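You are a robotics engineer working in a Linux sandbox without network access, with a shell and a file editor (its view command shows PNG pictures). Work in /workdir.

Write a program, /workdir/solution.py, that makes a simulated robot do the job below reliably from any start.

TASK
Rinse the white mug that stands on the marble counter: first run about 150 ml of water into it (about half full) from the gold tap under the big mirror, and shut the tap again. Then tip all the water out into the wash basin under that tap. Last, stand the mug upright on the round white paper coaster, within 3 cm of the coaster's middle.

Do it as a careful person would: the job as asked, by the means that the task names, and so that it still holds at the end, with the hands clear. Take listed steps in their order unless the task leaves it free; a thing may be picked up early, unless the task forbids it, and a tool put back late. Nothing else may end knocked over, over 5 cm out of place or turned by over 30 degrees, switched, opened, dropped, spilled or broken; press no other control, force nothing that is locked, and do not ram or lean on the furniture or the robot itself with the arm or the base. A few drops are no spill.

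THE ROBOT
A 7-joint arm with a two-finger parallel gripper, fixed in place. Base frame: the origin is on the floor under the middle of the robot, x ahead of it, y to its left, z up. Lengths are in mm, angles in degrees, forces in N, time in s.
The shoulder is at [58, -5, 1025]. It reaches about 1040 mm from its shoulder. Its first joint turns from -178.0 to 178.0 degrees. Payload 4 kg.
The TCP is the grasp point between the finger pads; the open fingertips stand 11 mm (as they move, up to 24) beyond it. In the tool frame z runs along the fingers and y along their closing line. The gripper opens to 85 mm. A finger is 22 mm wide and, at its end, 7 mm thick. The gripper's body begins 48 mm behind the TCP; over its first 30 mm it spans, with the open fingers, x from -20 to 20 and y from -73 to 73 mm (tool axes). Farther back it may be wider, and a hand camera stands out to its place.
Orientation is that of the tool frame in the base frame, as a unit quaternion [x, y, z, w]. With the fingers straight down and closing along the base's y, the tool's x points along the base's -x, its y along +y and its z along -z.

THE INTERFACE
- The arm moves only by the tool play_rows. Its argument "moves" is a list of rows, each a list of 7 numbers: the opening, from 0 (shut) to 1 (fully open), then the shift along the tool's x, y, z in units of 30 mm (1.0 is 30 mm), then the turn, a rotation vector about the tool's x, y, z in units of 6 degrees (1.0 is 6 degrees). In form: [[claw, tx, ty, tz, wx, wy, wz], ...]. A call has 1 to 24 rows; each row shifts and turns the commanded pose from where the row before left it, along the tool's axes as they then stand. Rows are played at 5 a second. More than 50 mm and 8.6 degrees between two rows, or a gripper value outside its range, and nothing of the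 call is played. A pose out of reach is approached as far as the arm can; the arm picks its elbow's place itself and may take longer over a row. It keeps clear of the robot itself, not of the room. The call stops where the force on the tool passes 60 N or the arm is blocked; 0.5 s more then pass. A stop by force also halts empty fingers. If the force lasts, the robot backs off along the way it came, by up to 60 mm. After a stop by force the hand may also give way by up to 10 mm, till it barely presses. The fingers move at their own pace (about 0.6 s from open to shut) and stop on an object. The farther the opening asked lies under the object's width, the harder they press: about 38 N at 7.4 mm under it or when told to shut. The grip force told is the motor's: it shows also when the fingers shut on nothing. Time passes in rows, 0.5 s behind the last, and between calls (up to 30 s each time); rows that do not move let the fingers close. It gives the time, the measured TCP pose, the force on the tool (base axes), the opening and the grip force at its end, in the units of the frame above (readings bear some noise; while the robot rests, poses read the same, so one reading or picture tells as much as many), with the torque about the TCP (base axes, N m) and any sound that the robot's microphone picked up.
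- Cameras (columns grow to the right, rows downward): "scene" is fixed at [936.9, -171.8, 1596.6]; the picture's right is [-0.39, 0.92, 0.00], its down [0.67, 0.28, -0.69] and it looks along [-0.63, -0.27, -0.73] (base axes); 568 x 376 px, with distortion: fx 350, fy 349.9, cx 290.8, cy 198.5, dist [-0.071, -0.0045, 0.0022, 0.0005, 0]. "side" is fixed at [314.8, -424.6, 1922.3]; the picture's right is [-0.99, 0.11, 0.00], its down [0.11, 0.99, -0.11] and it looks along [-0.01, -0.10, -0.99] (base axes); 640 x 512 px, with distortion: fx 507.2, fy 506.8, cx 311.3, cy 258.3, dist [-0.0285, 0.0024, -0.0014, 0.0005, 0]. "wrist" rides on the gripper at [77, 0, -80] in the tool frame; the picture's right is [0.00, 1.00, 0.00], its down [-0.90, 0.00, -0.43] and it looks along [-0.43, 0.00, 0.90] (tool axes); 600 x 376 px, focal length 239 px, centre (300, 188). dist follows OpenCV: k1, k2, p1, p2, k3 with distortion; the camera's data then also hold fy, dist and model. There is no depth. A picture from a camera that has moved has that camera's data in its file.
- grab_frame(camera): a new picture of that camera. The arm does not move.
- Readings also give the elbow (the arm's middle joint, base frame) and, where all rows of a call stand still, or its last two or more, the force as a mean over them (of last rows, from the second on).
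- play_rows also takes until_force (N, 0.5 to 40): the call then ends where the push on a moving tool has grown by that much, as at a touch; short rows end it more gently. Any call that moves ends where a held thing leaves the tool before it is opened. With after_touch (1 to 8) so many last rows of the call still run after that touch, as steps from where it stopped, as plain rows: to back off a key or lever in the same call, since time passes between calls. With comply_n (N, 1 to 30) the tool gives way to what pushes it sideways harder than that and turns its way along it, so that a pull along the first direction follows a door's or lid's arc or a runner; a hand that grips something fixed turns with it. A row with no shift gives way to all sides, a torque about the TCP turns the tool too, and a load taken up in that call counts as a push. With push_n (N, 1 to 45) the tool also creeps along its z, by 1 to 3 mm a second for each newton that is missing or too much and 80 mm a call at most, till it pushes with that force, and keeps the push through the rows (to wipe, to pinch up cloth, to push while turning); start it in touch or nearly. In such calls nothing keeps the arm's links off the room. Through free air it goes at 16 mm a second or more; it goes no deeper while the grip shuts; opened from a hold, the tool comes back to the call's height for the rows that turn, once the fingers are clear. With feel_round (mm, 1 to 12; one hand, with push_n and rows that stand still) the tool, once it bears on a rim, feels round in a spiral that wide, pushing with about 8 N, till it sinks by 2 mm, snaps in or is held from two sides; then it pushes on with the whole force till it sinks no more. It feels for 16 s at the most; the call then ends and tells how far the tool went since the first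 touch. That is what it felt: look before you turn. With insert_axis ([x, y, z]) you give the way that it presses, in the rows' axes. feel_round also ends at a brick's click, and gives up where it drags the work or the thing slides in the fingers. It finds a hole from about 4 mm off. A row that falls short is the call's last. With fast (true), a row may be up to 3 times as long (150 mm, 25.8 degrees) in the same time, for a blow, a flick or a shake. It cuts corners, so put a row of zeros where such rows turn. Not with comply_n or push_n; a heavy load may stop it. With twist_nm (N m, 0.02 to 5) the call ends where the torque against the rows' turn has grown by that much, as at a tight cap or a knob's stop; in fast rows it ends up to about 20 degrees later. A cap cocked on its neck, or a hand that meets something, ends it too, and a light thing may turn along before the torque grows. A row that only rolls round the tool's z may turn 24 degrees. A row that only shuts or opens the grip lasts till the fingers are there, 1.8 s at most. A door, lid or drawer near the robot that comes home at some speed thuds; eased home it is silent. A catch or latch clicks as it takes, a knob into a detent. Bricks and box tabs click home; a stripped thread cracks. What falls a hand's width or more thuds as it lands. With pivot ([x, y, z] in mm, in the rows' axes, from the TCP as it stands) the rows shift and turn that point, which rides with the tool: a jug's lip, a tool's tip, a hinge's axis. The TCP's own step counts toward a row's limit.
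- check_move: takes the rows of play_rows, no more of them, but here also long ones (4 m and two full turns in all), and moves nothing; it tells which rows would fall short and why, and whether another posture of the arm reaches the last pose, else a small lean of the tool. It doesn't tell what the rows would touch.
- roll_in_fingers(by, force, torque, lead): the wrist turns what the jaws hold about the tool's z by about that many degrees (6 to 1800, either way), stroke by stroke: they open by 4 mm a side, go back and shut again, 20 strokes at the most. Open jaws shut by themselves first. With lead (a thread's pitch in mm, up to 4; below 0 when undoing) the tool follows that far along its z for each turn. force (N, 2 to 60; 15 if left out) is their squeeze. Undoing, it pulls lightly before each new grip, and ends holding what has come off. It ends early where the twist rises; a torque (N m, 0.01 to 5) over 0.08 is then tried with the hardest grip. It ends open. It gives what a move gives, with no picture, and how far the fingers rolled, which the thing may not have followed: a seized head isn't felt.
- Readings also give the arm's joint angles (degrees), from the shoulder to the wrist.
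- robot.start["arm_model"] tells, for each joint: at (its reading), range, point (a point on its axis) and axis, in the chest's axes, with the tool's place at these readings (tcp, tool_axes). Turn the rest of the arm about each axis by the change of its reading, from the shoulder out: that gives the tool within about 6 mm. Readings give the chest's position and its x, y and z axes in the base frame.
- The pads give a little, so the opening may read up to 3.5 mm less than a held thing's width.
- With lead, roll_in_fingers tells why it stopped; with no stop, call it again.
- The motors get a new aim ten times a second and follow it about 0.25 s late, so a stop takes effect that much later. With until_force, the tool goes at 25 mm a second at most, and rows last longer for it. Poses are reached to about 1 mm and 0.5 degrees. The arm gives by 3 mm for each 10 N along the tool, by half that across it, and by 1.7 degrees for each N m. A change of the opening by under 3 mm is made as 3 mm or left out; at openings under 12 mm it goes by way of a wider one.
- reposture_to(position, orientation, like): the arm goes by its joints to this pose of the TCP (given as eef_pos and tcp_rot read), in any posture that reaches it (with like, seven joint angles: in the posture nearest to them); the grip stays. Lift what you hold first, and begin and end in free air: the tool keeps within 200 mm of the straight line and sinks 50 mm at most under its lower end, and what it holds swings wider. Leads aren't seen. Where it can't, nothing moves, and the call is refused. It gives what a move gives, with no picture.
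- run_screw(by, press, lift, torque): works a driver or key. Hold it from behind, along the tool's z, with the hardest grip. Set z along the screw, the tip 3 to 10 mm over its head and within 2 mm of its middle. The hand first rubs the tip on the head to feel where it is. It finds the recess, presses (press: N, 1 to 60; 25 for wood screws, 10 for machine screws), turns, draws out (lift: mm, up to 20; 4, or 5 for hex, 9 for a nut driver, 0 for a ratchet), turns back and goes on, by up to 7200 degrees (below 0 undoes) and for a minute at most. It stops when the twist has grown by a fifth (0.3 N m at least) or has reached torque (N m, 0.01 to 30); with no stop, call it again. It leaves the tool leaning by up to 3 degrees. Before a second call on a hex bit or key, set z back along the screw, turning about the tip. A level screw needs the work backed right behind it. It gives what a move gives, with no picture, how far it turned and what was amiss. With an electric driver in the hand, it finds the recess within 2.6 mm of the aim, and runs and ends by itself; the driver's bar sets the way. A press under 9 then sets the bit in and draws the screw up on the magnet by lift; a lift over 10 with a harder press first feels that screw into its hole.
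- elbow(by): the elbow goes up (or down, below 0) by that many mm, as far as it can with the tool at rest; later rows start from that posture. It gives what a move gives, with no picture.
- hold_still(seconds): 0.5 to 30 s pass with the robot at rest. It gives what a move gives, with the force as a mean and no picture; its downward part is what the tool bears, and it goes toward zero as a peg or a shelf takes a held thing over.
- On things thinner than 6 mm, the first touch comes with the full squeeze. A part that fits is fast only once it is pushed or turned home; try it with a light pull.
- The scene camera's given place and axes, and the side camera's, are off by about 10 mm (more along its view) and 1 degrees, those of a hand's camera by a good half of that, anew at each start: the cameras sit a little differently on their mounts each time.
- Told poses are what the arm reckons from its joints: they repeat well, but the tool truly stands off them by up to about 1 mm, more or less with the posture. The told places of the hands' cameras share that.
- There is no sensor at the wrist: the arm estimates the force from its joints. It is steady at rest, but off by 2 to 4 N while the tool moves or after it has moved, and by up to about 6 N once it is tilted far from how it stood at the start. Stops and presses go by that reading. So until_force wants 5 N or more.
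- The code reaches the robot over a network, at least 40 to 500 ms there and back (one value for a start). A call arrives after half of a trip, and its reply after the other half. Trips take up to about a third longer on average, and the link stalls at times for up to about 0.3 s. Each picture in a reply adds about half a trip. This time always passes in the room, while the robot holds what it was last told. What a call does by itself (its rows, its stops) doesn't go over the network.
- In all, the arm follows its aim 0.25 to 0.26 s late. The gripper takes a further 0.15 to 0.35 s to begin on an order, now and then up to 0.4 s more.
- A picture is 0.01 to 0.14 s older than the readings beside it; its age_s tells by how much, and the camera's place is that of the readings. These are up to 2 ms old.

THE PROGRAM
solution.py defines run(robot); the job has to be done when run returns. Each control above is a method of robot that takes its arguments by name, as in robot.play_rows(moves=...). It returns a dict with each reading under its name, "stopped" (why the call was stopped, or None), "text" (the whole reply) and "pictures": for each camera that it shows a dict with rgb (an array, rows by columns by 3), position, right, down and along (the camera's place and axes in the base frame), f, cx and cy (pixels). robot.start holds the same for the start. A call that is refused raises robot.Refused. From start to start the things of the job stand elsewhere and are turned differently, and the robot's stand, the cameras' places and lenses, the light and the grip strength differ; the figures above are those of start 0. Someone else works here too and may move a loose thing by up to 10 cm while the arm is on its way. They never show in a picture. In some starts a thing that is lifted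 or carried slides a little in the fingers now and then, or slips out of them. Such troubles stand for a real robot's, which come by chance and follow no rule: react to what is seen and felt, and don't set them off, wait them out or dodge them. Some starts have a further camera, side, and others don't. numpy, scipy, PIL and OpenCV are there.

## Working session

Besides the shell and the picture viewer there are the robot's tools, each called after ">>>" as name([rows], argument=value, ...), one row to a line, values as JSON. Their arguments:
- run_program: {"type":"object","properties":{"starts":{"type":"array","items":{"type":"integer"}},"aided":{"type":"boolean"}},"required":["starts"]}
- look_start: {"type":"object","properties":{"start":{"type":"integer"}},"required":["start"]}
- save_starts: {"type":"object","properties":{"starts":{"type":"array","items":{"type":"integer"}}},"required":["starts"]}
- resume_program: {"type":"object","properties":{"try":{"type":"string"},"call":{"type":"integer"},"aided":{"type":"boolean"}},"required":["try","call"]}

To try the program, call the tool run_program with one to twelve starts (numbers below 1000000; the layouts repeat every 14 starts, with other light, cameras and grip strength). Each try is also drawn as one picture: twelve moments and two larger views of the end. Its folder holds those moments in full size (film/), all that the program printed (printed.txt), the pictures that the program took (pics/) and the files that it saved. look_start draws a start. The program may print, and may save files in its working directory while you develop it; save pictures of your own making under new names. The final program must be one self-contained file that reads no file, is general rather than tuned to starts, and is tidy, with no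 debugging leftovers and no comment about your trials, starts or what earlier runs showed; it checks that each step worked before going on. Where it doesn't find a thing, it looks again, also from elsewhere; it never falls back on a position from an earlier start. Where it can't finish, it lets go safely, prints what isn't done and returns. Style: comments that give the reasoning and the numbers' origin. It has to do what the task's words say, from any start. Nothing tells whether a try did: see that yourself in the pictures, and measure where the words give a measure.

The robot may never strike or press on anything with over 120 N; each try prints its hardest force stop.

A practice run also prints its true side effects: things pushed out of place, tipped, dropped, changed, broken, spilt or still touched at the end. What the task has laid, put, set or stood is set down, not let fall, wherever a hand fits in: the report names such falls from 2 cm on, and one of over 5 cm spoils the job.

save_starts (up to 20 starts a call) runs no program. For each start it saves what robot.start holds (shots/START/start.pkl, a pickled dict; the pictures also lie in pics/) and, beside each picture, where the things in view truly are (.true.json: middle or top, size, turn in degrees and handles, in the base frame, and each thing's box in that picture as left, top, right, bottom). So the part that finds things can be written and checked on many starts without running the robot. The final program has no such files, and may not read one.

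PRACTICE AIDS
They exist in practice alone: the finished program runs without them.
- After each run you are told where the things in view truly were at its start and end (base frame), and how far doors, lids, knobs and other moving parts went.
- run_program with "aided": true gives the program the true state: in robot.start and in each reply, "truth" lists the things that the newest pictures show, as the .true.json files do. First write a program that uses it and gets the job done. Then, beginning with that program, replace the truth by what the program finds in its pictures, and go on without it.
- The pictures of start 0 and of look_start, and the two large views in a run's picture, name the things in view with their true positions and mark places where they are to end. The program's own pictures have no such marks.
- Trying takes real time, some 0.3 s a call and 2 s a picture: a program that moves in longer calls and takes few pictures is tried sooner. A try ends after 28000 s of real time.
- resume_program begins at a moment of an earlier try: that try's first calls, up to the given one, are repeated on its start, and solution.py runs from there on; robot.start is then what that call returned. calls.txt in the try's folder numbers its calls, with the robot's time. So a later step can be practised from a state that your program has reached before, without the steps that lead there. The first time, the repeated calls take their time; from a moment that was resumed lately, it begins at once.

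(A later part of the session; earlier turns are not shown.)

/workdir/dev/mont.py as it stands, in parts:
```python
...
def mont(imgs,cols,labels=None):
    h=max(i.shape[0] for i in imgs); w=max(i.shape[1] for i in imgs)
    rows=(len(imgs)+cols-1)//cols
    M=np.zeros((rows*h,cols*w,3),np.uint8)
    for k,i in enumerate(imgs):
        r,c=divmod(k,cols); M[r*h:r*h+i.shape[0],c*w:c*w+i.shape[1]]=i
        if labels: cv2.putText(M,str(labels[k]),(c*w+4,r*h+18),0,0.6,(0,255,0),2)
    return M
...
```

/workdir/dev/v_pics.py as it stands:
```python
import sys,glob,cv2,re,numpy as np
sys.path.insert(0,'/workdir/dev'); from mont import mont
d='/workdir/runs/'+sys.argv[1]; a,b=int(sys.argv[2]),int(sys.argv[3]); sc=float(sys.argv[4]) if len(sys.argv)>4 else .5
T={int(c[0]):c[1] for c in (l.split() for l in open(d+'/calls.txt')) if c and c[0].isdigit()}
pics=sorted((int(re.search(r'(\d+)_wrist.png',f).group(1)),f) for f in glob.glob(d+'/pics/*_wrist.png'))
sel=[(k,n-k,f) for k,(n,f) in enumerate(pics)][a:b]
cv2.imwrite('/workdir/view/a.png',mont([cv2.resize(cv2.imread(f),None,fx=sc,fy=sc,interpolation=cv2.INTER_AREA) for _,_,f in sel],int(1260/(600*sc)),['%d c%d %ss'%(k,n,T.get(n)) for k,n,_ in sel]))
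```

>>> run_program(starts=[224,225,226,227,228,229,230,231,232,233,234,235])

```text
start 224: the program ran to its end; ended at 251 s after 133 calls; force stops 0; side effects: none; picture: runs/040_start224/film.png
truly, at the start (base frame, mm): mug middle [517.0, -416.0, 867.0], turned 180.0 degrees; wash basin middle [171.0, -624.0, 601.0], turned 180.0 degrees; right coaster top [676.0, -440.0, 820.0], turned 164.0 degrees
truly, at the end (base frame, mm): mug middle [662.0, -443.0, 868.0], turned -174.0 degrees; wash basin middle [171.0, -624.0, 601.0], turned 180.0 degrees; right coaster top [676.0, -440.0, 820.0], turned 164.0 degrees; paper coaster middle [676.0, -440.0, 820.0], turned 143.0 degrees; drinking glass middle [820.0, -373.0, 864.0], turned 180.0 degrees; polishing cloth middle [642.0, -771.0, 919.0], its own corners [[749.0, -863.0, 921.0], [534.0, -864.0, 921.0], [529.0, -859.0, 918.0], [771.0, -899.0, 918.0]], 54% lying open
truly, parts that move: bamboo box drawer slides from 0 (shut) to 150 (open) mm: 0 at the start, 0 to 0 on the way, 0 at the end; basin tap knob turns from 0 (shut) to 90 (open) degrees: 0 at the start, 0 to 18.9 on the way, 0.1 at the end; wash basin stopper turns from 0 (shut) to 90 (open) degrees: 90 at the start, 90 to 90 on the way, 90 at the end
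The mug holds about 150 ml and the tap is shut.
The mug is rinsed and stands on the coaster.

start 225: the program ran to its end; ended at 260 s after 114 calls; force stops 0; side effects: none; picture: runs/040_start225/film.png
truly, at the start (base frame, mm): mug middle [679.0, 126.0, 867.0], turned -135.0 degrees; wash basin middle [350.0, -462.0, 601.0], turned -135.0 degrees; right coaster top [602.0, -156.0, 820.0], turned -152.0 degrees; paper coaster middle [602.0, -156.0, 820.0], turned -173.0 degrees
truly, at the end (base frame, mm): mug middle [596.0, -165.0, 868.0], turned -129.0 degrees; wash basin middle [350.0, -462.0, 601.0], turned -135.0 degrees; right coaster top [602.0, -156.0, 820.0], turned -152.0 degrees; paper coaster middle [602.0, -156.0, 820.0], turned -173.0 degrees
truly, parts that move: bamboo box drawer slides from 0 (shut) to 150 (open) mm: 0 at the start, 0 to 0 on the way, 0 at the end; basin tap knob turns from 0 (shut) to 90 (open) degrees: 0 at the start, 0 to 19.1 on the way, 0.1 at the end; wash basin stopper turns from 0 (shut) to 90 (open) degrees: 90 at the start, 90 to 90 on the way, 90 at the end
The mug holds about 152 ml and the tap is shut.
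The mug is rinsed and stands on the coaster.

start 226: the program ran to its end; ended at 276 s after 116 calls; force stops 0; side effects: none; picture: runs/040_start226/film.png
truly, at the start (base frame, mm): mug middle [515.0, 567.0, 867.0], turned -90.0 degrees; wash basin middle [674.0, 221.0, 601.0], turned -90.0 degrees; right coaster top [595.0, 692.0, 820.0], turned -127.0 degrees
truly, at the end (base frame, mm): mug middle [595.0, 675.0, 868.0], turned -90.0 degrees; wash basin middle [674.0, 221.0, 601.0], turned -90.0 degrees; right coaster top [595.0, 692.0, 820.0], turned -127.0 degrees; paper coaster middle [595.0, 692.0, 820.0], turned -147.0 degrees; polishing cloth middle [821.0, 692.0, 919.0], its own corners [[912.0, 799.0, 921.0], [914.0, 584.0, 921.0], [909.0, 579.0, 918.0], [949.0, 821.0, 918.0]], 54% lying open; drinking glass middle [546.0, 870.0, 864.0], turned -90.0 degrees; bamboo box drawer middle [802.0, 704.0, 853.0], slid to 0.0 (shut 0.0, open 150.0)
truly, parts that move: basin tap knob turns from 0 (shut) to 90 (open) degrees: 0 at the start, 0 to 18.6 on the way, -0 at the end; bamboo box drawer slides from 0 (shut) to 150 (open) mm: 0 at the start, 0 to 0 on the way, 0 at the end; wash basin stopper turns from 0 (shut) to 90 (open) degrees: 90 at the start, 90 to 90 on the way, 90 at the end; left cleaning cupboard door turns from 0 (shut) to 100 (open) degrees: 0 at the start, 0 to 0 on the way, 0 at the end; top narrow drawer slides from 0 (shut) to 360 (open) mm: 0 at the start, 0 to 0 on the way, 0 at the end
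The mug holds about 151 ml and the tap is shut.
The mug is rinsed and stands on the coaster.

start 227: the program ran to its end; ended at 242 s after 115 calls; force stops 0; side effects: none; picture: runs/040_start227/film.png
truly, at the start (base frame, mm): mug middle [643.0, -325.0, 867.0], turned 180.0 degrees; wash basin middle [271.0, -574.0, 601.0], turned 180.0 degrees; right coaster top [752.0, -493.0, 820.0], turned -22.0 degrees
truly, at the end (base frame, mm): mug middle [737.0, -493.0, 868.0], turned -175.0 degrees; wash basin middle [271.0, -574.0, 601.0], turned 180.0 degrees; right coaster top [752.0, -493.0, 820.0], turned -22.0 degrees; paper coaster middle [752.0, -493.0, 820.0], turned -43.0 degrees; drinking glass middle [920.0, -334.0, 864.0], turned 180.0 degrees; polishing cloth middle [742.0, -721.0, 919.0], its own corners [[849.0, -813.0, 921.0], [634.0, -814.0, 921.0], [629.0, -810.0, 918.0], [871.0, -849.0, 918.0]], 54% lying open; bamboo box drawer middle [754.0, -702.0, 853.0], slid to 0.0 (shut 0.0, open 150.0)
truly, parts that move: bamboo box drawer slides from 0 (shut) to 150 (open) mm: 0 at the start, 0 to 0 on the way, 0 at the end; basin tap knob turns from 0 (shut) to 90 (open) degrees: 0 at the start, 0 to 18.6 on the way, 0.1 at the end; wash basin stopper turns from 0 (shut) to 90 (open) degrees: 90 at the start, 90 to 90 on the way, 90 at the end; top supply drawer slides from 0 (shut) to 360 (open) mm: 0 at the start, 0 to 0 on the way, 0 at the end; left cleaning cupboard door turns from 0 (shut) to 100 (open) degrees: 0 at the start, 0 to 0 on the way, 0 at the end; top narrow drawer slides from 0 (shut) to 360 (open) mm: 0 at the start, 0 to 0 on the way, 0 at the end
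The mug holds about 151 ml and the tap is shut.
The mug is rinsed and stands on the coaster.

start 228: the program ran to its end; ended at 245 s after 113 calls; force stops 0; side effects: none; picture: runs/040_start228/film.png
truly, at the start (base frame, mm): mug middle [726.0, -500.0, 867.0], turned 180.0 degrees; wash basin middle [271.0, -674.0, 601.0], turned 180.0 degrees; right coaster top [608.0, -643.0, 820.0], turned 1.0 degrees
truly, at the end (base frame, mm): mug middle [593.0, -644.0, 868.0], turned 179.0 degrees; wash basin middle [271.0, -674.0, 601.0], turned 180.0 degrees; right coaster top [608.0, -643.0, 820.0], turned 1.0 degrees; paper coaster middle [608.0, -643.0, 820.0], turned -20.0 degrees; soap dish middle [420.0, -825.0, 826.0], turned 162.0 degrees; guest soap middle [422.0, -834.0, 835.0], turned -150.0 degrees
truly, parts that move: bamboo box drawer slides from 0 (shut) to 150 (open) mm: 0 at the start, 0 to 0 on the way, 0 at the end; basin tap knob turns from 0 (shut) to 90 (open) degrees: 0 at the start, 0 to 18.7 on the way, -0 at the end; wash basin stopper turns from 0 (shut) to 90 (open) degrees: 90 at the start, 90 to 90 on the way, 90 at the end; right cleaning cupboard door turns from 0 (shut) to 100 (open) degrees: 0 at the start, 0 to 0 on the way, 0 at the end; top narrow drawer slides from 0 (shut) to 360 (open) mm: 0 at the start, 0 to 0 on the way, 0 at the end; left cleaning cupboard door turns from 0 (shut) to 100 (open) degrees: 0 at the start, 0 to 0 on the way, 0 at the end
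The mug holds about 152 ml and the tap is shut.
The mug is rinsed and stands on the coaster.

start 229: the program ran to its end; ended at 384 s after 195 calls; force stops 0; side effects: none; picture: runs/040_start229/film.png
truly, at the start (base frame, mm): mug middle [624.0, -493.0, 867.0], turned 180.0 degrees; wash basin middle [221.0, -674.0, 601.0], turned -180.0 degrees; right coaster top [647.0, -593.0, 820.0], turned -163.0 degrees
truly, at the end (base frame, mm): mug middle [630.0, -596.0, 868.0], turned -174.0 degrees; wash basin middle [221.0, -674.0, 601.0], turned -180.0 degrees; right coaster top [647.0, -593.0, 820.0], turned -163.0 degrees; paper coaster middle [647.0, -593.0, 820.0], turned 176.0 degrees; polishing cloth middle [692.0, -821.0, 919.0], its own corners [[799.0, -912.0, 921.0], [585.0, -914.0, 921.0], [580.0, -909.0, 918.0], [822.0, -949.0, 918.0]], 54% lying open
truly, parts that move: bamboo box drawer slides from 0 (shut) to 150 (open) mm: 0 at the start, 0 to 0 on the way, 0 at the end; basin tap knob turns from 0 (shut) to 90 (open) degrees: 0 at the start, 0 to 18.4 on the way, 0.1 at the end; wash basin stopper turns from 0 (shut) to 90 (open) degrees: 90 at the start, 90 to 90 on the way, 90 at the end
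Trying again, as the mug slipped out of the fingers.
The mug holds about 147 ml and the tap is shut.
The mug is rinsed and stands on the coaster.

start 230: the program ran to its end; ended at 237 s after 117 calls; force stops 0; side effects: none; picture: runs/040_start230/film.png
truly, at the start (base frame, mm): mug middle [684.0, -480.0, 867.0], turned 180.0 degrees; wash basin middle [221.0, -674.0, 601.0], turned 180.0 degrees; right coaster top [576.0, -648.0, 820.0], turned -88.0 degrees
truly, at the end (base frame, mm): mug middle [560.0, -648.0, 868.0], turned 175.0 degrees; wash basin middle [221.0, -674.0, 601.0], turned 180.0 degrees; right coaster top [576.0, -648.0, 820.0], turned -87.0 degrees; paper coaster middle [576.0, -648.0, 820.0], turned -108.0 degrees; soap dish middle [370.0, -825.0, 826.0], turned 162.0 degrees; guest soap middle [372.0, -834.0, 835.0], turned -150.0 degrees
truly, parts that move: bamboo box drawer slides from 0 (shut) to 150 (open) mm: 0 at the start, 0 to 0 on the way, 0 at the end; basin tap knob turns from 0 (shut) to 90 (open) degrees: 0 at the start, 0 to 18.7 on the way, 0 at the end; wash basin stopper turns from 0 (shut) to 90 (open) degrees: 90 at the start, 90 to 90 on the way, 90 at the end
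Trying again, as the mug was moved.
The mug holds about 152 ml and the tap is shut.
The mug is rinsed and stands on the coaster.

start 231: the program ran to its end; ended at 226 s after 121 calls; force stops 0; side effects: none; picture: runs/040_start231/film.png
truly, at the start (base frame, mm): mug middle [840.0, -237.0, 867.0], turned 180.0 degrees; wash basin middle [321.0, -574.0, 601.0], turned 180.0 degrees; right coaster top [754.0, -412.0, 820.0], turned 166.0 degrees
truly, at the end (base frame, mm): mug middle [738.0, -415.0, 868.0], turned -175.0 degrees; wash basin middle [321.0, -574.0, 601.0], turned 180.0 degrees; right coaster top [754.0, -412.0, 820.0], turned 166.0 degrees; paper coaster middle [754.0, -412.0, 820.0], turned 146.0 degrees
truly, parts that move: basin tap knob turns from 0 (shut) to 90 (open) degrees: 0 at the start, 0 to 18.2 on the way, 0 at the end; bamboo box drawer slides from 0 (shut) to 150 (open) mm: 0 at the start, 0 to 0 on the way, 0 at the end; wash basin stopper turns from 0 (shut) to 90 (open) degrees: 90 at the start, 90 to 90 on the way, 90 at the end; top supply drawer slides from 0 (shut) to 360 (open) mm: 0 at the start, 0 to 0 on the way, 0 at the end
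Trying again, as the mug was moved.
The mug holds about 149 ml and the tap is shut.
The mug is rinsed and stands on the coaster.

start 232: the program ran to its end; ended at 447 s after 185 calls; force stops 0; side effects: none; picture: runs/040_start232/film.png
truly, at the start (base frame, mm): mug middle [531.0, 231.0, 867.0], turned -90.0 degrees; wash basin middle [574.0, -79.0, 601.0], turned -90.0 degrees; right coaster top [442.0, 464.0, 820.0], turned 22.0 degrees; polishing cloth middle [721.0, 392.0, 919.0], its own corners [[812.0, 499.0, 921.0], [814.0, 284.0, 921.0], [809.0, 279.0, 918.0], [849.0, 521.0, 918.0]], 54% lying open; guest soap middle [734.0, 72.0, 835.0], turned -60.0 degrees; soap dish middle [725.0, 70.0, 826.0], turned -108.0 degrees; bamboo box drawer middle [702.0, 404.0, 853.0], slid to 0.0 (shut 0.0, open 150.0); paper coaster middle [442.0, 464.0, 820.0], turned 2.0 degrees; bamboo box middle [740.0, 404.0, 868.0], turned -90.0 degrees
truly, at the end (base frame, mm): mug middle [444.0, 446.0, 868.0], turned -84.0 degrees; wash basin middle [574.0, -79.0, 601.0], turned -90.0 degrees; right coaster top [442.0, 464.0, 820.0], turned 22.0 degrees; paper coaster middle [442.0, 464.0, 820.0], turned 2.0 degrees; polishing cloth middle [721.0, 392.0, 919.0], its own corners [[812.0, 499.0, 921.0], [814.0, 284.0, 921.0], [809.0, 279.0, 918.0], [849.0, 521.0, 918.0]], 54% lying open; drinking glass middle [390.0, 617.0, 864.0], turned -90.0 degrees; bamboo box drawer middle [702.0, 404.0, 853.0], slid to 0.0 (shut 0.0, open 150.0)
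truly, parts that move: bamboo box drawer slides from 0 (shut) to 150 (open) mm: 0 at the start, 0 to 0 on the way, 0 at the end; basin tap knob turns from 0 (shut) to 90 (open) degrees: 0 at the start, 0 to 18.3 on the way, 0 at the end; wash basin stopper turns from 0 (shut) to 90 (open) degrees: 90 at the start, 90 to 90 on the way, 90 at the end; top supply drawer slides from 0 (shut) to 360 (open) mm: 0 at the start, 0 to 0 on the way, 0 at the end
Trying again, as the mug slipped out of the fingers.
The mug holds about 150 ml and the tap is shut.
The mug is rinsed and stands on the coaster.

start 233: the program ran to its end; ended at 233 s after 112 calls; force stops 0; side effects: none; picture: runs/040_start233/film.png
truly, at the start (base frame, mm): mug middle [672.0, -608.0, 867.0], turned 180.0 degrees; wash basin middle [271.0, -674.0, 601.0], turned 180.0 degrees; right coaster top [658.0, -501.0, 820.0], turned -45.0 degrees
truly, at the end (base frame, mm): mug middle [646.0, -504.0, 868.0], turned -174.0 degrees; wash basin middle [271.0, -674.0, 601.0], turned 180.0 degrees; right coaster top [658.0, -501.0, 820.0], turned -44.0 degrees; paper coaster middle [658.0, -501.0, 820.0], turned -65.0 degrees
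truly, parts that move: bamboo box drawer slides from 0 (shut) to 150 (open) mm: 0 at the start, 0 to 0 on the way, 0 at the end; basin tap knob turns from 0 (shut) to 90 (open) degrees: 0 at the start, 0 to 18.7 on the way, 0.1 at the end; wash basin stopper turns from 0 (shut) to 90 (open) degrees: 90 at the start, 90 to 90 on the way, 90 at the end
The mug holds about 152 ml and the tap is shut.
The mug is rinsed and stands on the coaster.

start 234: the program ran to its end; ended at 209 s after 112 calls; force stops 0; side effects: none; picture: runs/040_start234/film.png
truly, at the start (base frame, mm): mug middle [535.0, -354.0, 867.0], turned 180.0 degrees; wash basin middle [171.0, -624.0, 601.0], turned 180.0 degrees; right coaster top [669.0, -486.0, 820.0], turned -170.0 degrees
truly, at the end (base frame, mm): mug middle [652.0, -488.0, 868.0], turned -176.0 degrees; wash basin middle [171.0, -624.0, 601.0], turned 180.0 degrees; right coaster top [669.0, -486.0, 820.0], turned -170.0 degrees; paper coaster middle [669.0, -486.0, 820.0], turned 169.0 degrees; polishing cloth middle [642.0, -771.0, 919.0], its own corners [[749.0, -863.0, 921.0], [534.0, -864.0, 921.0], [529.0, -859.0, 918.0], [771.0, -899.0, 918.0]], 54% lying open; bamboo box drawer middle [654.0, -752.0, 853.0], slid to 0.0 (shut 0.0, open 150.0); drinking glass middle [866.0, -440.0, 864.0], turned 180.0 degrees
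truly, parts that move: basin tap knob turns from 0 (shut) to 90 (open) degrees: 0 at the start, 0 to 18.7 on the way, 0 at the end; bamboo box drawer slides from 0 (shut) to 150 (open) mm: 0 at the start, 0 to 0 on the way, 0 at the end; wash basin stopper turns from 0 (shut) to 90 (open) degrees: 90 at the start, 90 to 90 on the way, 90 at the end
The mug holds about 149 ml and the tap is shut.
The mug is rinsed and stands on the coaster.

start 235: the program ran to its end; ended at 277 s after 134 calls; force stops 0; side effects: none; picture: runs/040_start235/film.png
truly, at the start (base frame, mm): mug middle [668.0, -293.0, 867.0], turned 180.0 degrees; wash basin middle [221.0, -624.0, 601.0], turned 180.0 degrees; right coaster top [691.0, -579.0, 820.0], turned -156.0 degrees
truly, at the end (base frame, mm): mug middle [675.0, -583.0, 868.0], turned -174.0 degrees; wash basin middle [221.0, -624.0, 601.0], turned 180.0 degrees; right coaster top [691.0, -579.0, 820.0], turned -156.0 degrees; paper coaster middle [691.0, -579.0, 820.0], turned -177.0 degrees; polishing cloth middle [692.0, -771.0, 919.0], its own corners [[799.0, -863.0, 921.0], [584.0, -864.0, 921.0], [579.0, -860.0, 918.0], [821.0, -899.0, 918.0]], 54% lying open; bamboo box drawer middle [704.0, -752.0, 853.0], slid to 0.0 (shut 0.0, open 150.0); drinking glass middle [900.0, -440.0, 864.0], turned 180.0 degrees
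truly, parts that move: basin tap knob turns from 0 (shut) to 90 (open) degrees: 0 at the start, 0 to 18.6 on the way, -0 at the end; bamboo box drawer slides from 0 (shut) to 150 (open) mm: 0 at the start, 0 to 0 on the way, 0 at the end; wash basin stopper turns from 0 (shut) to 90 (open) degrees: 90 at the start, 90 to 90 on the way, 90 at the end
The mug holds about 151 ml and the tap is shut.
The mug is rinsed and stands on the coaster.
```

```bash
cd /workdir; cat > dev/v_pour.py <<'E'
import sys,glob,cv2,re,numpy as np
sys.path.insert(0,'/workdir/dev'); from mont import mont
ims=[];L=[]
for d in sorted(glob.glob('/workdir/runs/%s_start*'%sys.argv[1])):
    calls=[l.split() for l in open(d+'/calls.txt') if l[0].isdigit()]
    last=max(int(c[0]) for c in calls if 'hold_still' in c)
    pics=list(zip([int(c[0]) for c in calls if 'grab_frame' in c],sorted(glob.glob(d+'/pics/*_wrist.png'))[1:]))
    a=[f for n,f in pics if n<last][-1]; b=[f for n,f in pics if n>last][0]
    for f in (a,b): ims.append(cv2.resize(cv2.imread(f)[136:376,180:420],(156,156),interpolation=cv2.INTER_AREA)); L.append(d.split('start')[1])
cv2.imwrite('/workdir/view/a.png',mont(ims,8,L))
E
python3 dev/v_pour.py 040; python3 - <<'E'
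import cv2,numpy as np
a=[cv2.imread(f'/workdir/runs/040_start{s}/film.png')[:600] for s in (229,232)]
cv2.imwrite('/workdir/view/b.png',np.vstack(a))
E
```

```text
(no output)
```

View /workdir/view/a.png

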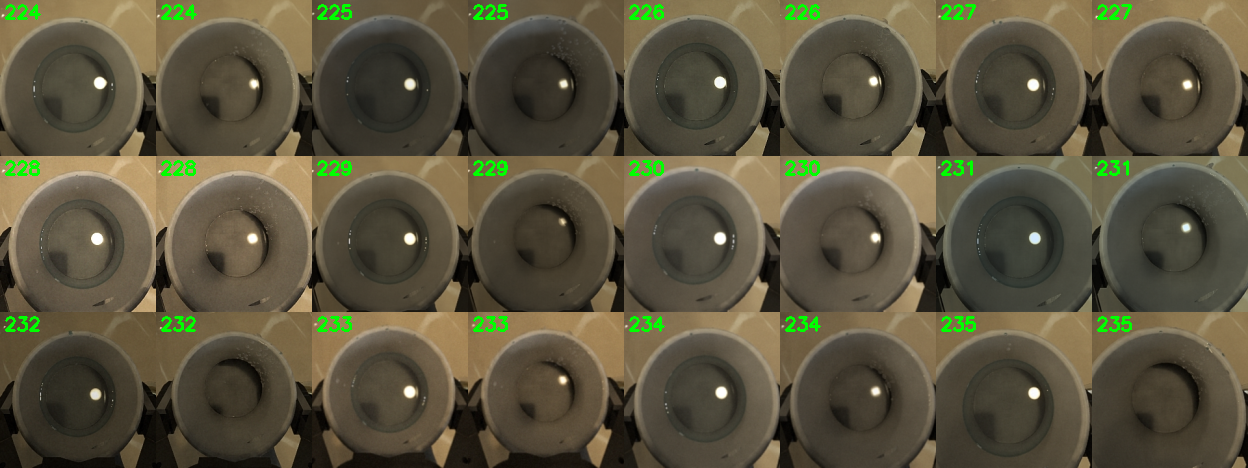

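View /workdir/view/b.png

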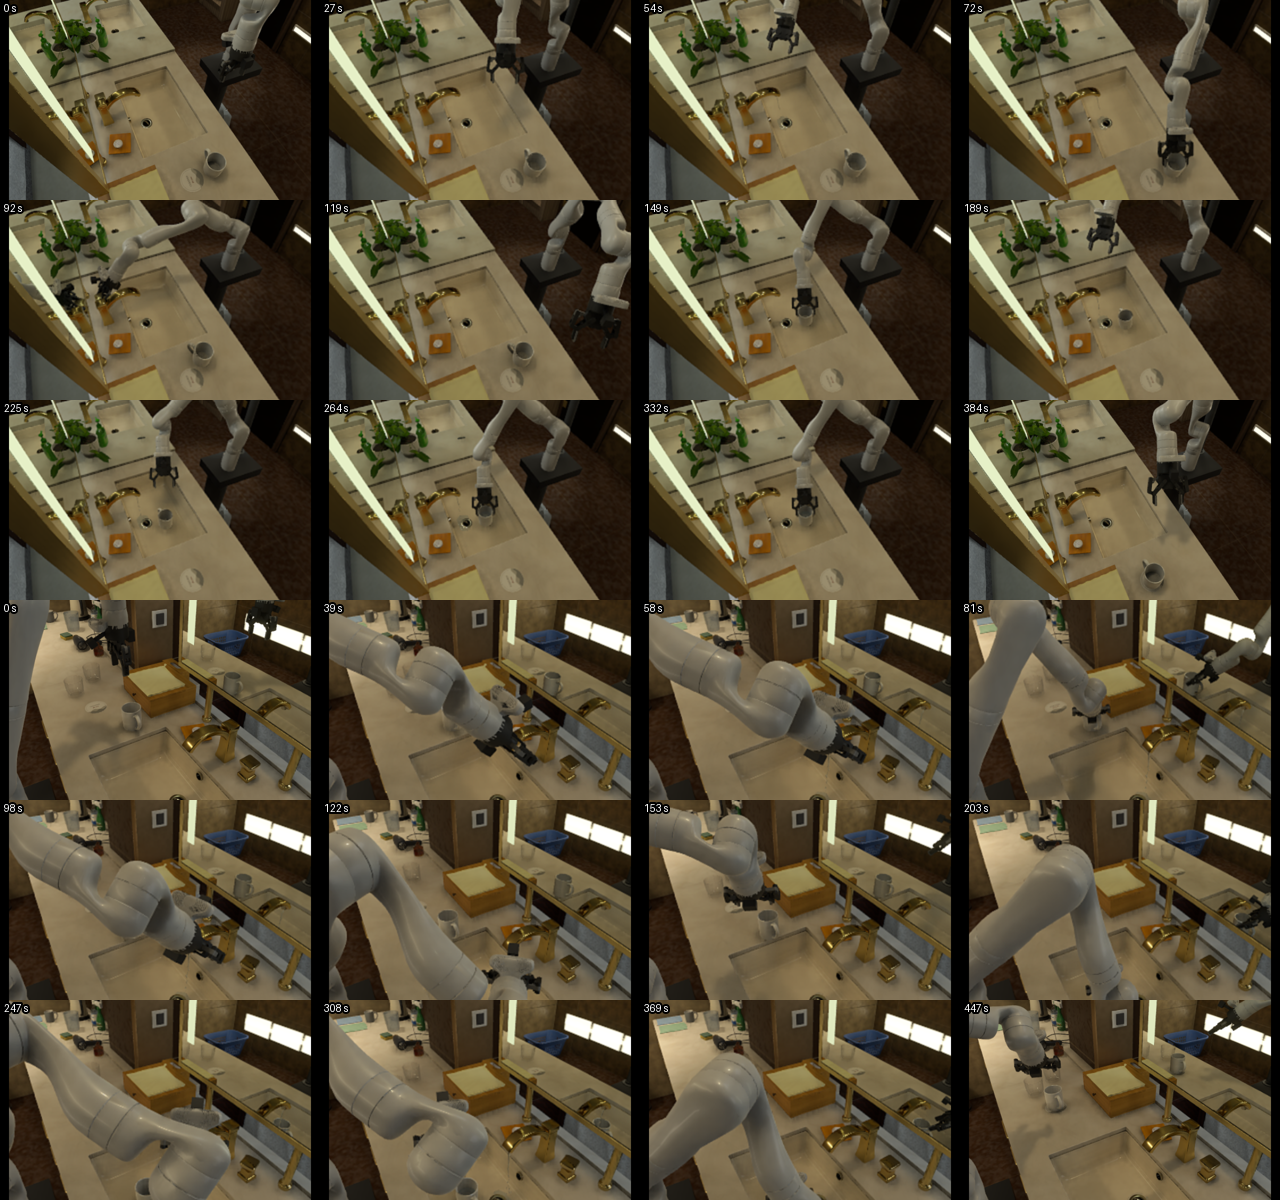

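```bash
cd /workdir; cmp solution.py dev/final_v3.py && echo same
```

```text
same
```

>>> run_program(starts=[236,237,238,239,240,241,242,243,244,245,246,247])

```text
start 236: the program ran to its end; ended at 221 s after 113 calls; force stops 0; side effects: none; picture: runs/041_start236/film.png
truly, at the start (base frame, mm): mug middle [413.0, 435.0, 867.0], turned -90.0 degrees; wash basin middle [624.0, 71.0, 601.0], turned -90.0 degrees; right coaster top [597.0, 583.0, 820.0], turned 21.0 degrees
truly, at the end (base frame, mm): mug middle [596.0, 567.0, 868.0], turned -99.0 degrees; wash basin middle [624.0, 71.0, 601.0], turned -90.0 degrees; right coaster top [597.0, 583.0, 820.0], turned 21.0 degrees; paper coaster middle [597.0, 583.0, 820.0], turned 0.0 degrees; drinking glass middle [488.0, 720.0, 864.0], turned -90.0 degrees; polishing cloth middle [771.0, 542.0, 919.0], its own corners [[862.0, 649.0, 921.0], [864.0, 434.0, 921.0], [859.0, 429.0, 918.0], [899.0, 671.0, 918.0]], 54% lying open; bamboo box drawer middle [752.0, 554.0, 853.0], slid to 0.0 (shut 0.0, open 150.0)
truly, parts that move: bamboo box drawer slides from 0 (shut) to 150 (open) mm: 0 at the start, 0 to 0 on the way, 0 at the end; basin tap knob turns from 0 (shut) to 90 (open) degrees: 0 at the start, 0 to 18.7 on the way, 0 at the end; wash basin stopper turns from 0 (shut) to 90 (open) degrees: 90 at the start, 90 to 90 on the way, 90 at the end; mirror light button slides from 0 (shut) to 4 (open) mm: -0 at the start, -0 to -0 on the way, -0 at the end
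The mug holds about 149 ml and the tap is shut.
The mug is rinsed and stands on the coaster.

start 237: the program ran to its end; ended at 289 s after 131 calls; force stops 0; side effects: none; picture: runs/041_start237/film.png
truly, at the start (base frame, mm): mug middle [643.0, -428.0, 867.0], turned 180.0 degrees; wash basin middle [221.0, -624.0, 601.0], turned 180.0 degrees; right coaster top [628.0, -571.0, 820.0], turned -92.0 degrees
truly, at the end (base frame, mm): mug middle [616.0, -576.0, 868.0], turned -174.0 degrees; wash basin middle [221.0, -624.0, 601.0], turned 180.0 degrees; right coaster top [628.0, -571.0, 820.0], turned -92.0 degrees; paper coaster middle [628.0, -571.0, 820.0], turned -113.0 degrees
truly, parts that move: basin tap knob turns from 0 (shut) to 90 (open) degrees: 0 at the start, 0 to 18.6 on the way, 0 at the end; bamboo box drawer slides from 0 (shut) to 150 (open) mm: 0 at the start, 0 to 0 on the way, 0 at the end; wash basin stopper turns from 0 (shut) to 90 (open) degrees: 90 at the start, 90 to 90 on the way, 90 at the end; top supply drawer slides from 0 (shut) to 360 (open) mm: 0 at the start, 0 to 0 on the way, 0 at the end
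The mug holds about 150 ml and the tap is shut.
The mug is rinsed and stands on the coaster.

start 238: the program ran to its end; ended at 225 s after 113 calls; force stops 0; side effects: none; picture: runs/041_start238/film.png
truly, at the start (base frame, mm): mug middle [517.0, -416.0, 867.0], turned 180.0 degrees; wash basin middle [171.0, -624.0, 601.0], turned 180.0 degrees; right coaster top [676.0, -440.0, 820.0], turned 164.0 degrees
truly, at the end (base frame, mm): mug middle [662.0, -441.0, 868.0], turned -176.0 degrees; wash basin middle [171.0, -624.0, 601.0], turned 180.0 degrees; right coaster top [676.0, -440.0, 820.0], turned 164.0 degrees; paper coaster middle [676.0, -440.0, 820.0], turned 143.0 degrees; drinking glass middle [820.0, -373.0, 864.0], turned 180.0 degrees; polishing cloth middle [642.0, -771.0, 919.0], its own corners [[749.0, -863.0, 921.0], [534.0, -864.0, 921.0], [529.0, -859.0, 918.0], [771.0, -899.0, 918.0]], 54% lying open
truly, parts that move: bamboo box drawer slides from 0 (shut) to 150 (open) mm: 0 at the start, 0 to 0 on the way, 0 at the end; basin tap knob turns from 0 (shut) to 90 (open) degrees: 0 at the start, 0 to 17.8 on the way, -0 at the end; wash basin stopper turns from 0 (shut) to 90 (open) degrees: 90 at the start, 90 to 90 on the way, 90 at the end; top supply drawer slides from 0 (shut) to 360 (open) mm: 0 at the start, 0 to 0 on the way, 0 at the end; left cleaning cupboard door turns from 0 (shut) to 100 (open) degrees: 0 at the start, 0 to 0 on the way, 0 at the end; top narrow drawer slides from 0 (shut) to 360 (open) mm: 0 at the start, 0 to 0 on the way, 0 at the end
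The mug holds about 145 ml and the tap is shut.
The mug is rinsed and stands on the coaster.

start 239: the program ran to its end; ended at 267 s after 125 calls; force stops 0; side effects: none; picture: runs/041_start239/film.png
truly, at the start (base frame, mm): mug middle [679.0, 126.0, 867.0], turned -135.0 degrees; wash basin middle [350.0, -462.0, 601.0], turned -135.0 degrees; right coaster top [602.0, -156.0, 820.0], turned -152.0 degrees
truly, at the end (base frame, mm): mug middle [589.0, -165.0, 868.0], turned -145.0 degrees; wash basin middle [350.0, -462.0, 601.0], turned -135.0 degrees; right coaster top [602.0, -156.0, 820.0], turned -152.0 degrees; paper coaster middle [602.0, -156.0, 820.0], turned -173.0 degrees
truly, parts that move: basin tap knob turns from 0 (shut) to 90 (open) degrees: 0 at the start, 0 to 18.6 on the way, 0 at the end; bamboo box drawer slides from 0 (shut) to 150 (open) mm: 0 at the start, 0 to 0 on the way, 0 at the end; wash basin stopper turns from 0 (shut) to 90 (open) degrees: 90 at the start, 90 to 90 on the way, 90 at the end
Trying again, as the mug is not where it was.
The mug holds about 147 ml and the tap is shut.
The mug is rinsed and stands on the coaster.

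start 240: the program ran to its end; ended at 278 s after 114 calls; force stops 0; side effects: none; picture: runs/041_start240/film.png
truly, at the start (base frame, mm): mug middle [515.0, 567.0, 867.0], turned -90.0 degrees; wash basin middle [674.0, 221.0, 601.0], turned -90.0 degrees; right coaster top [595.0, 692.0, 820.0], turned -127.0 degrees
truly, at the end (base frame, mm): mug middle [597.0, 677.0, 868.0], turned -86.0 degrees; wash basin middle [674.0, 221.0, 601.0], turned -90.0 degrees; right coaster top [595.0, 692.0, 820.0], turned -127.0 degrees; paper coaster middle [595.0, 692.0, 820.0], turned -147.0 degrees; polishing cloth middle [821.0, 692.0, 919.0], its own corners [[912.0, 799.0, 921.0], [914.0, 584.0, 921.0], [909.0, 579.0, 918.0], [949.0, 821.0, 918.0]], 54% lying open; drinking glass middle [546.0, 870.0, 864.0], turned -90.0 degrees; bamboo box drawer middle [802.0, 704.0, 853.0], slid to 0.0 (shut 0.0, open 150.0)
truly, parts that move: bamboo box drawer slides from 0 (shut) to 150 (open) mm: 0 at the start, 0 to 0 on the way, 0 at the end; basin tap knob turns from 0 (shut) to 90 (open) degrees: 0 at the start, 0 to 18.7 on the way, 0.1 at the end; wash basin stopper turns from 0 (shut) to 90 (open) degrees: 90 at the start, 90 to 90 on the way, 90 at the end; left cleaning cupboard door turns from 0 (shut) to 100 (open) degrees: 0 at the start, 0 to 0 on the way, 0 at the end; top narrow drawer slides from 0 (shut) to 360 (open) mm: 0 at the start, 0 to 0 on the way, 0 at the end
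The mug holds about 152 ml and the tap is shut.
The mug is rinsed and stands on the coaster.

start 241: the program ran to its end; ended at 220 s after 117 calls; force stops 0; side effects: none; picture: runs/041_start241/film.png
truly, at the start (base frame, mm): mug middle [643.0, -325.0, 867.0], turned 180.0 degrees; wash basin middle [271.0, -574.0, 601.0], turned 180.0 degrees; right coaster top [752.0, -493.0, 820.0], turned -22.0 degrees; hair slide middle [-298.0, -370.0, 840.0], turned 83.0 degrees; basin tap knob middle [160.0, -748.0, 879.0], turned to 0.0 degrees (shut 0.0, open 90.0)
truly, at the end (base frame, mm): mug middle [736.0, -494.0, 868.0], turned -180.0 degrees; wash basin middle [271.0, -574.0, 601.0], turned 180.0 degrees; right coaster top [752.0, -493.0, 820.0], turned -22.0 degrees; paper coaster middle [752.0, -493.0, 820.0], turned -43.0 degrees; drinking glass middle [920.0, -334.0, 864.0], turned 180.0 degrees; polishing cloth middle [742.0, -721.0, 919.0], its own corners [[849.0, -813.0, 921.0], [634.0, -814.0, 921.0], [629.0, -810.0, 918.0], [871.0, -849.0, 918.0]], 54% lying open; bamboo box drawer middle [754.0, -702.0, 853.0], slid to 0.0 (shut 0.0, open 150.0)
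truly, parts that move: basin tap knob turns from 0 (shut) to 90 (open) degrees: 0 at the start, 0 to 18.6 on the way, -0 at the end; bamboo box drawer slides from 0 (shut) to 150 (open) mm: 0 at the start, 0 to 0 on the way, 0 at the end; wash basin stopper turns from 0 (shut) to 90 (open) degrees: 90 at the start, 90 to 90 on the way, 90 at the end; left cleaning cupboard door turns from 0 (shut) to 100 (open) degrees: 0 at the start, 0 to 0 on the way, 0 at the end; top narrow drawer slides from 0 (shut) to 360 (open) mm: 0 at the start, 0 to 0 on the way, 0 at the end
The mug holds about 150 ml and the tap is shut.
The mug is rinsed and stands on the coaster.

start 242: the program ran to its end; ended at 252 s after 111 calls; force stops 0; side effects: none; picture: runs/041_start242/film.png
truly, at the start (base frame, mm): mug middle [726.0, -500.0, 867.0], turned 180.0 degrees; wash basin middle [271.0, -674.0, 601.0], turned -180.0 degrees; right coaster top [608.0, -643.0, 820.0], turned 1.0 degrees; hair slide middle [-298.0, -471.0, 840.0], turned 83.0 degrees
truly, at the end (base frame, mm): mug middle [591.0, -646.0, 868.0], turned -174.0 degrees; wash basin middle [271.0, -674.0, 601.0], turned -180.0 degrees; right coaster top [608.0, -643.0, 820.0], turned 1.0 degrees; paper coaster middle [608.0, -643.0, 820.0], turned -20.0 degrees; soap dish middle [420.0, -825.0, 826.0], turned 162.0 degrees; guest soap middle [422.0, -834.0, 835.0], turned -150.0 degrees
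truly, parts that move: basin tap knob turns from 0 (shut) to 90 (open) degrees: 0 at the start, 0 to 18.6 on the way, 0.2 at the end; bamboo box drawer slides from 0 (shut) to 150 (open) mm: 0 at the start, 0 to 0 on the way, 0 at the end; wash basin stopper turns from 0 (shut) to 90 (open) degrees: 90 at the start, 90 to 90 on the way, 90 at the end; right cleaning cupboard door turns from 0 (shut) to 100 (open) degrees: 0 at the start, 0 to 0 on the way, 0 at the end; top narrow drawer slides from 0 (shut) to 360 (open) mm: 0 at the start, 0 to 0 on the way, 0 at the end; left cleaning cupboard door turns from 0 (shut) to 100 (open) degrees: 0 at the start, 0 to 0 on the way, 0 at the end
The mug holds about 153 ml and the tap is shut.
The mug is rinsed and stands on the coaster.

start 243: the program ran to its end; ended at 326 s after 156 calls; force stops 0; side effects: none; picture: runs/041_start243/film.png
truly, at the start (base frame, mm): mug middle [624.0, -493.0, 867.0], turned 180.0 degrees; wash basin middle [221.0, -674.0, 601.0], turned -180.0 degrees; right coaster top [647.0, -593.0, 820.0], turned -163.0 degrees
truly, at the end (base frame, mm): mug middle [633.0, -595.0, 868.0], turned -174.0 degrees; wash basin middle [221.0, -674.0, 601.0], turned -180.0 degrees; right coaster top [647.0, -593.0, 820.0], turned -163.0 degrees; paper coaster middle [647.0, -593.0, 820.0], turned 176.0 degrees; polishing cloth middle [692.0, -821.0, 919.0], its own corners [[799.0, -912.0, 921.0], [585.0, -914.0, 921.0], [580.0, -909.0, 918.0], [822.0, -949.0, 918.0]], 54% lying open
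truly, parts that move: basin tap knob turns from 0 (shut) to 90 (open) degrees: 0 at the start, 0 to 18.8 on the way, 0.1 at the end; bamboo box drawer slides from 0 (shut) to 150 (open) mm: 0 at the start, 0 to 0 on the way, 0 at the end; wash basin stopper turns from 0 (shut) to 90 (open) degrees: 90 at the start, 90 to 90 on the way, 90 at the end
The mug holds about 154 ml and the tap is shut.
The mug is rinsed and stands on the coaster.

start 244: the program ran to its end; ended at 237 s after 111 calls; force stops 0; side effects: none; picture: runs/041_start244/film.png
truly, at the start (base frame, mm): mug middle [684.0, -480.0, 867.0], turned 180.0 degrees; wash basin middle [221.0, -674.0, 601.0], turned 180.0 degrees; right coaster top [576.0, -648.0, 820.0], turned -88.0 degrees
truly, at the end (base frame, mm): mug middle [560.0, -650.0, 868.0], turned -175.0 degrees; wash basin middle [221.0, -674.0, 601.0], turned 180.0 degrees; right coaster top [576.0, -648.0, 820.0], turned -87.0 degrees; paper coaster middle [576.0, -648.0, 820.0], turned -108.0 degrees; soap dish middle [370.0, -825.0, 826.0], turned 162.0 degrees; guest soap middle [372.0, -834.0, 835.0], turned -150.0 degrees
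truly, parts that move: bamboo box drawer slides from 0 (shut) to 150 (open) mm: 0 at the start, 0 to 0 on the way, 0 at the end; basin tap knob turns from 0 (shut) to 90 (open) degrees: 0 at the start, 0 to 18.6 on the way, 0.1 at the end; wash basin stopper turns from 0 (shut) to 90 (open) degrees: 90 at the start, 90 to 90 on the way, 90 at the end; top supply drawer slides from 0 (shut) to 360 (open) mm: 0 at the start, 0 to 0 on the way, 0 at the end
The mug holds about 148 ml and the tap is shut.
The mug is rinsed and stands on the coaster.

start 245: the program ran to its end; ended at 229 s after 116 calls; force stops 0; side effects: none; picture: runs/041_start245/film.png
truly, at the start (base frame, mm): mug middle [840.0, -237.0, 867.0], turned 180.0 degrees; wash basin middle [321.0, -574.0, 601.0], turned 180.0 degrees; right coaster top [754.0, -412.0, 820.0], turned 166.0 degrees
truly, at the end (base frame, mm): mug middle [737.0, -413.0, 868.0], turned 180.0 degrees; wash basin middle [321.0, -574.0, 601.0], turned 180.0 degrees; right coaster top [754.0, -412.0, 820.0], turned 166.0 degrees; paper coaster middle [754.0, -412.0, 820.0], turned 146.0 degrees
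truly, parts that move: bamboo box drawer slides from 0 (shut) to 150 (open) mm: 0 at the start, 0 to 0 on the way, 0 at the end; basin tap knob turns from 0 (shut) to 90 (open) degrees: 0 at the start, 0 to 18.5 on the way, 0.1 at the end; wash basin stopper turns from 0 (shut) to 90 (open) degrees: 90 at the start, 90 to 90 on the way, 90 at the end; top supply drawer slides from 0 (shut) to 360 (open) mm: 0 at the start, 0 to 0 on the way, 0 at the end; left cleaning cupboard door turns from 0 (shut) to 100 (open) degrees: 0 at the start, 0 to 0 on the way, 0 at the end; top narrow drawer slides from 0 (shut) to 360 (open) mm: 0 at the start, 0 to 0 on the way, 0 at the end
The mug holds about 148 ml and the tap is shut.
The mug is rinsed and stands on the coaster.

start 246: the program ran to its end; ended at 561 s after 272 calls; force stops 0; side effects: none; picture: runs/041_start246/film.png
truly, at the start (base frame, mm): mug middle [531.0, 231.0, 867.0], turned -90.0 degrees; wash basin middle [574.0, -79.0, 601.0], turned -90.0 degrees; right coaster top [442.0, 464.0, 820.0], turned 22.0 degrees; paper coaster middle [442.0, 464.0, 820.0], turned 2.0 degrees
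truly, at the end (base frame, mm): mug middle [430.0, 454.0, 868.0], turned -135.0 degrees; wash basin middle [574.0, -79.0, 601.0], turned -90.0 degrees; right coaster top [442.0, 464.0, 820.0], turned 22.0 degrees; paper coaster middle [442.0, 464.0, 820.0], turned 2.0 degrees; polishing cloth middle [721.0, 392.0, 919.0], its own corners [[812.0, 499.0, 921.0], [814.0, 284.0, 921.0], [809.0, 279.0, 918.0], [849.0, 521.0, 918.0]], 54% lying open; drinking glass middle [390.0, 617.0, 864.0], turned -90.0 degrees; bamboo box drawer middle [702.0, 404.0, 853.0], slid to 0.0 (shut 0.0, open 150.0)
truly, parts that move: basin tap knob turns from 0 (shut) to 90 (open) degrees: 0 at the start, 0 to 18.7 on the way, 0 at the end; bamboo box drawer slides from 0 (shut) to 150 (open) mm: 0 at the start, 0 to 0 on the way, 0 at the end; wash basin stopper turns from 0 (shut) to 90 (open) degrees: 90 at the start, 90 to 90 on the way, 90 at the end
Trying again, as the mug slipped out of the fingers.
Trying again, as the mug slipped out of the fingers.
The mug holds about 146 ml and the tap is shut.
The mug is rinsed and stands on the coaster.

start 247: the program ran to its end; ended at 211 s after 113 calls; force stops 0; side effects: none; picture: runs/041_start247/film.png
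truly, at the start (base frame, mm): mug middle [672.0, -608.0, 867.0], turned 180.0 degrees; wash basin middle [271.0, -674.0, 601.0], turned 180.0 degrees; right coaster top [658.0, -501.0, 820.0], turned -45.0 degrees
truly, at the end (base frame, mm): mug middle [643.0, -503.0, 868.0], turned -176.0 degrees; wash basin middle [271.0, -674.0, 601.0], turned 180.0 degrees; right coaster top [658.0, -501.0, 820.0], turned -45.0 degrees; paper coaster middle [658.0, -501.0, 820.0], turned -65.0 degrees
truly, parts that move: bamboo box drawer slides from 0 (shut) to 150 (open) mm: 0 at the start, 0 to 0 on the way, 0 at the end; basin tap knob turns from 0 (shut) to 90 (open) degrees: 0 at the start, 0 to 18.5 on the way, 0.1 at the end; wash basin stopper turns from 0 (shut) to 90 (open) degrees: 90 at the start, 90 to 90 on the way, 90 at the end
The mug holds about 149 ml and the tap is shut.
The mug is rinsed and stands on the coaster.
```

```bash
cd /workdir; python3 dev/v_pour.py 041; python3 - <<'E'
import cv2,numpy as np
a=cv2.imread('/workdir/view/a.png'); b=cv2.imread('/workdir/runs/041_start246/film.png')[:600,:1248]
cv2.imwrite('/workdir/view/a.png',np.vstack([a,b]))
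E
```

```text
(no output)
```

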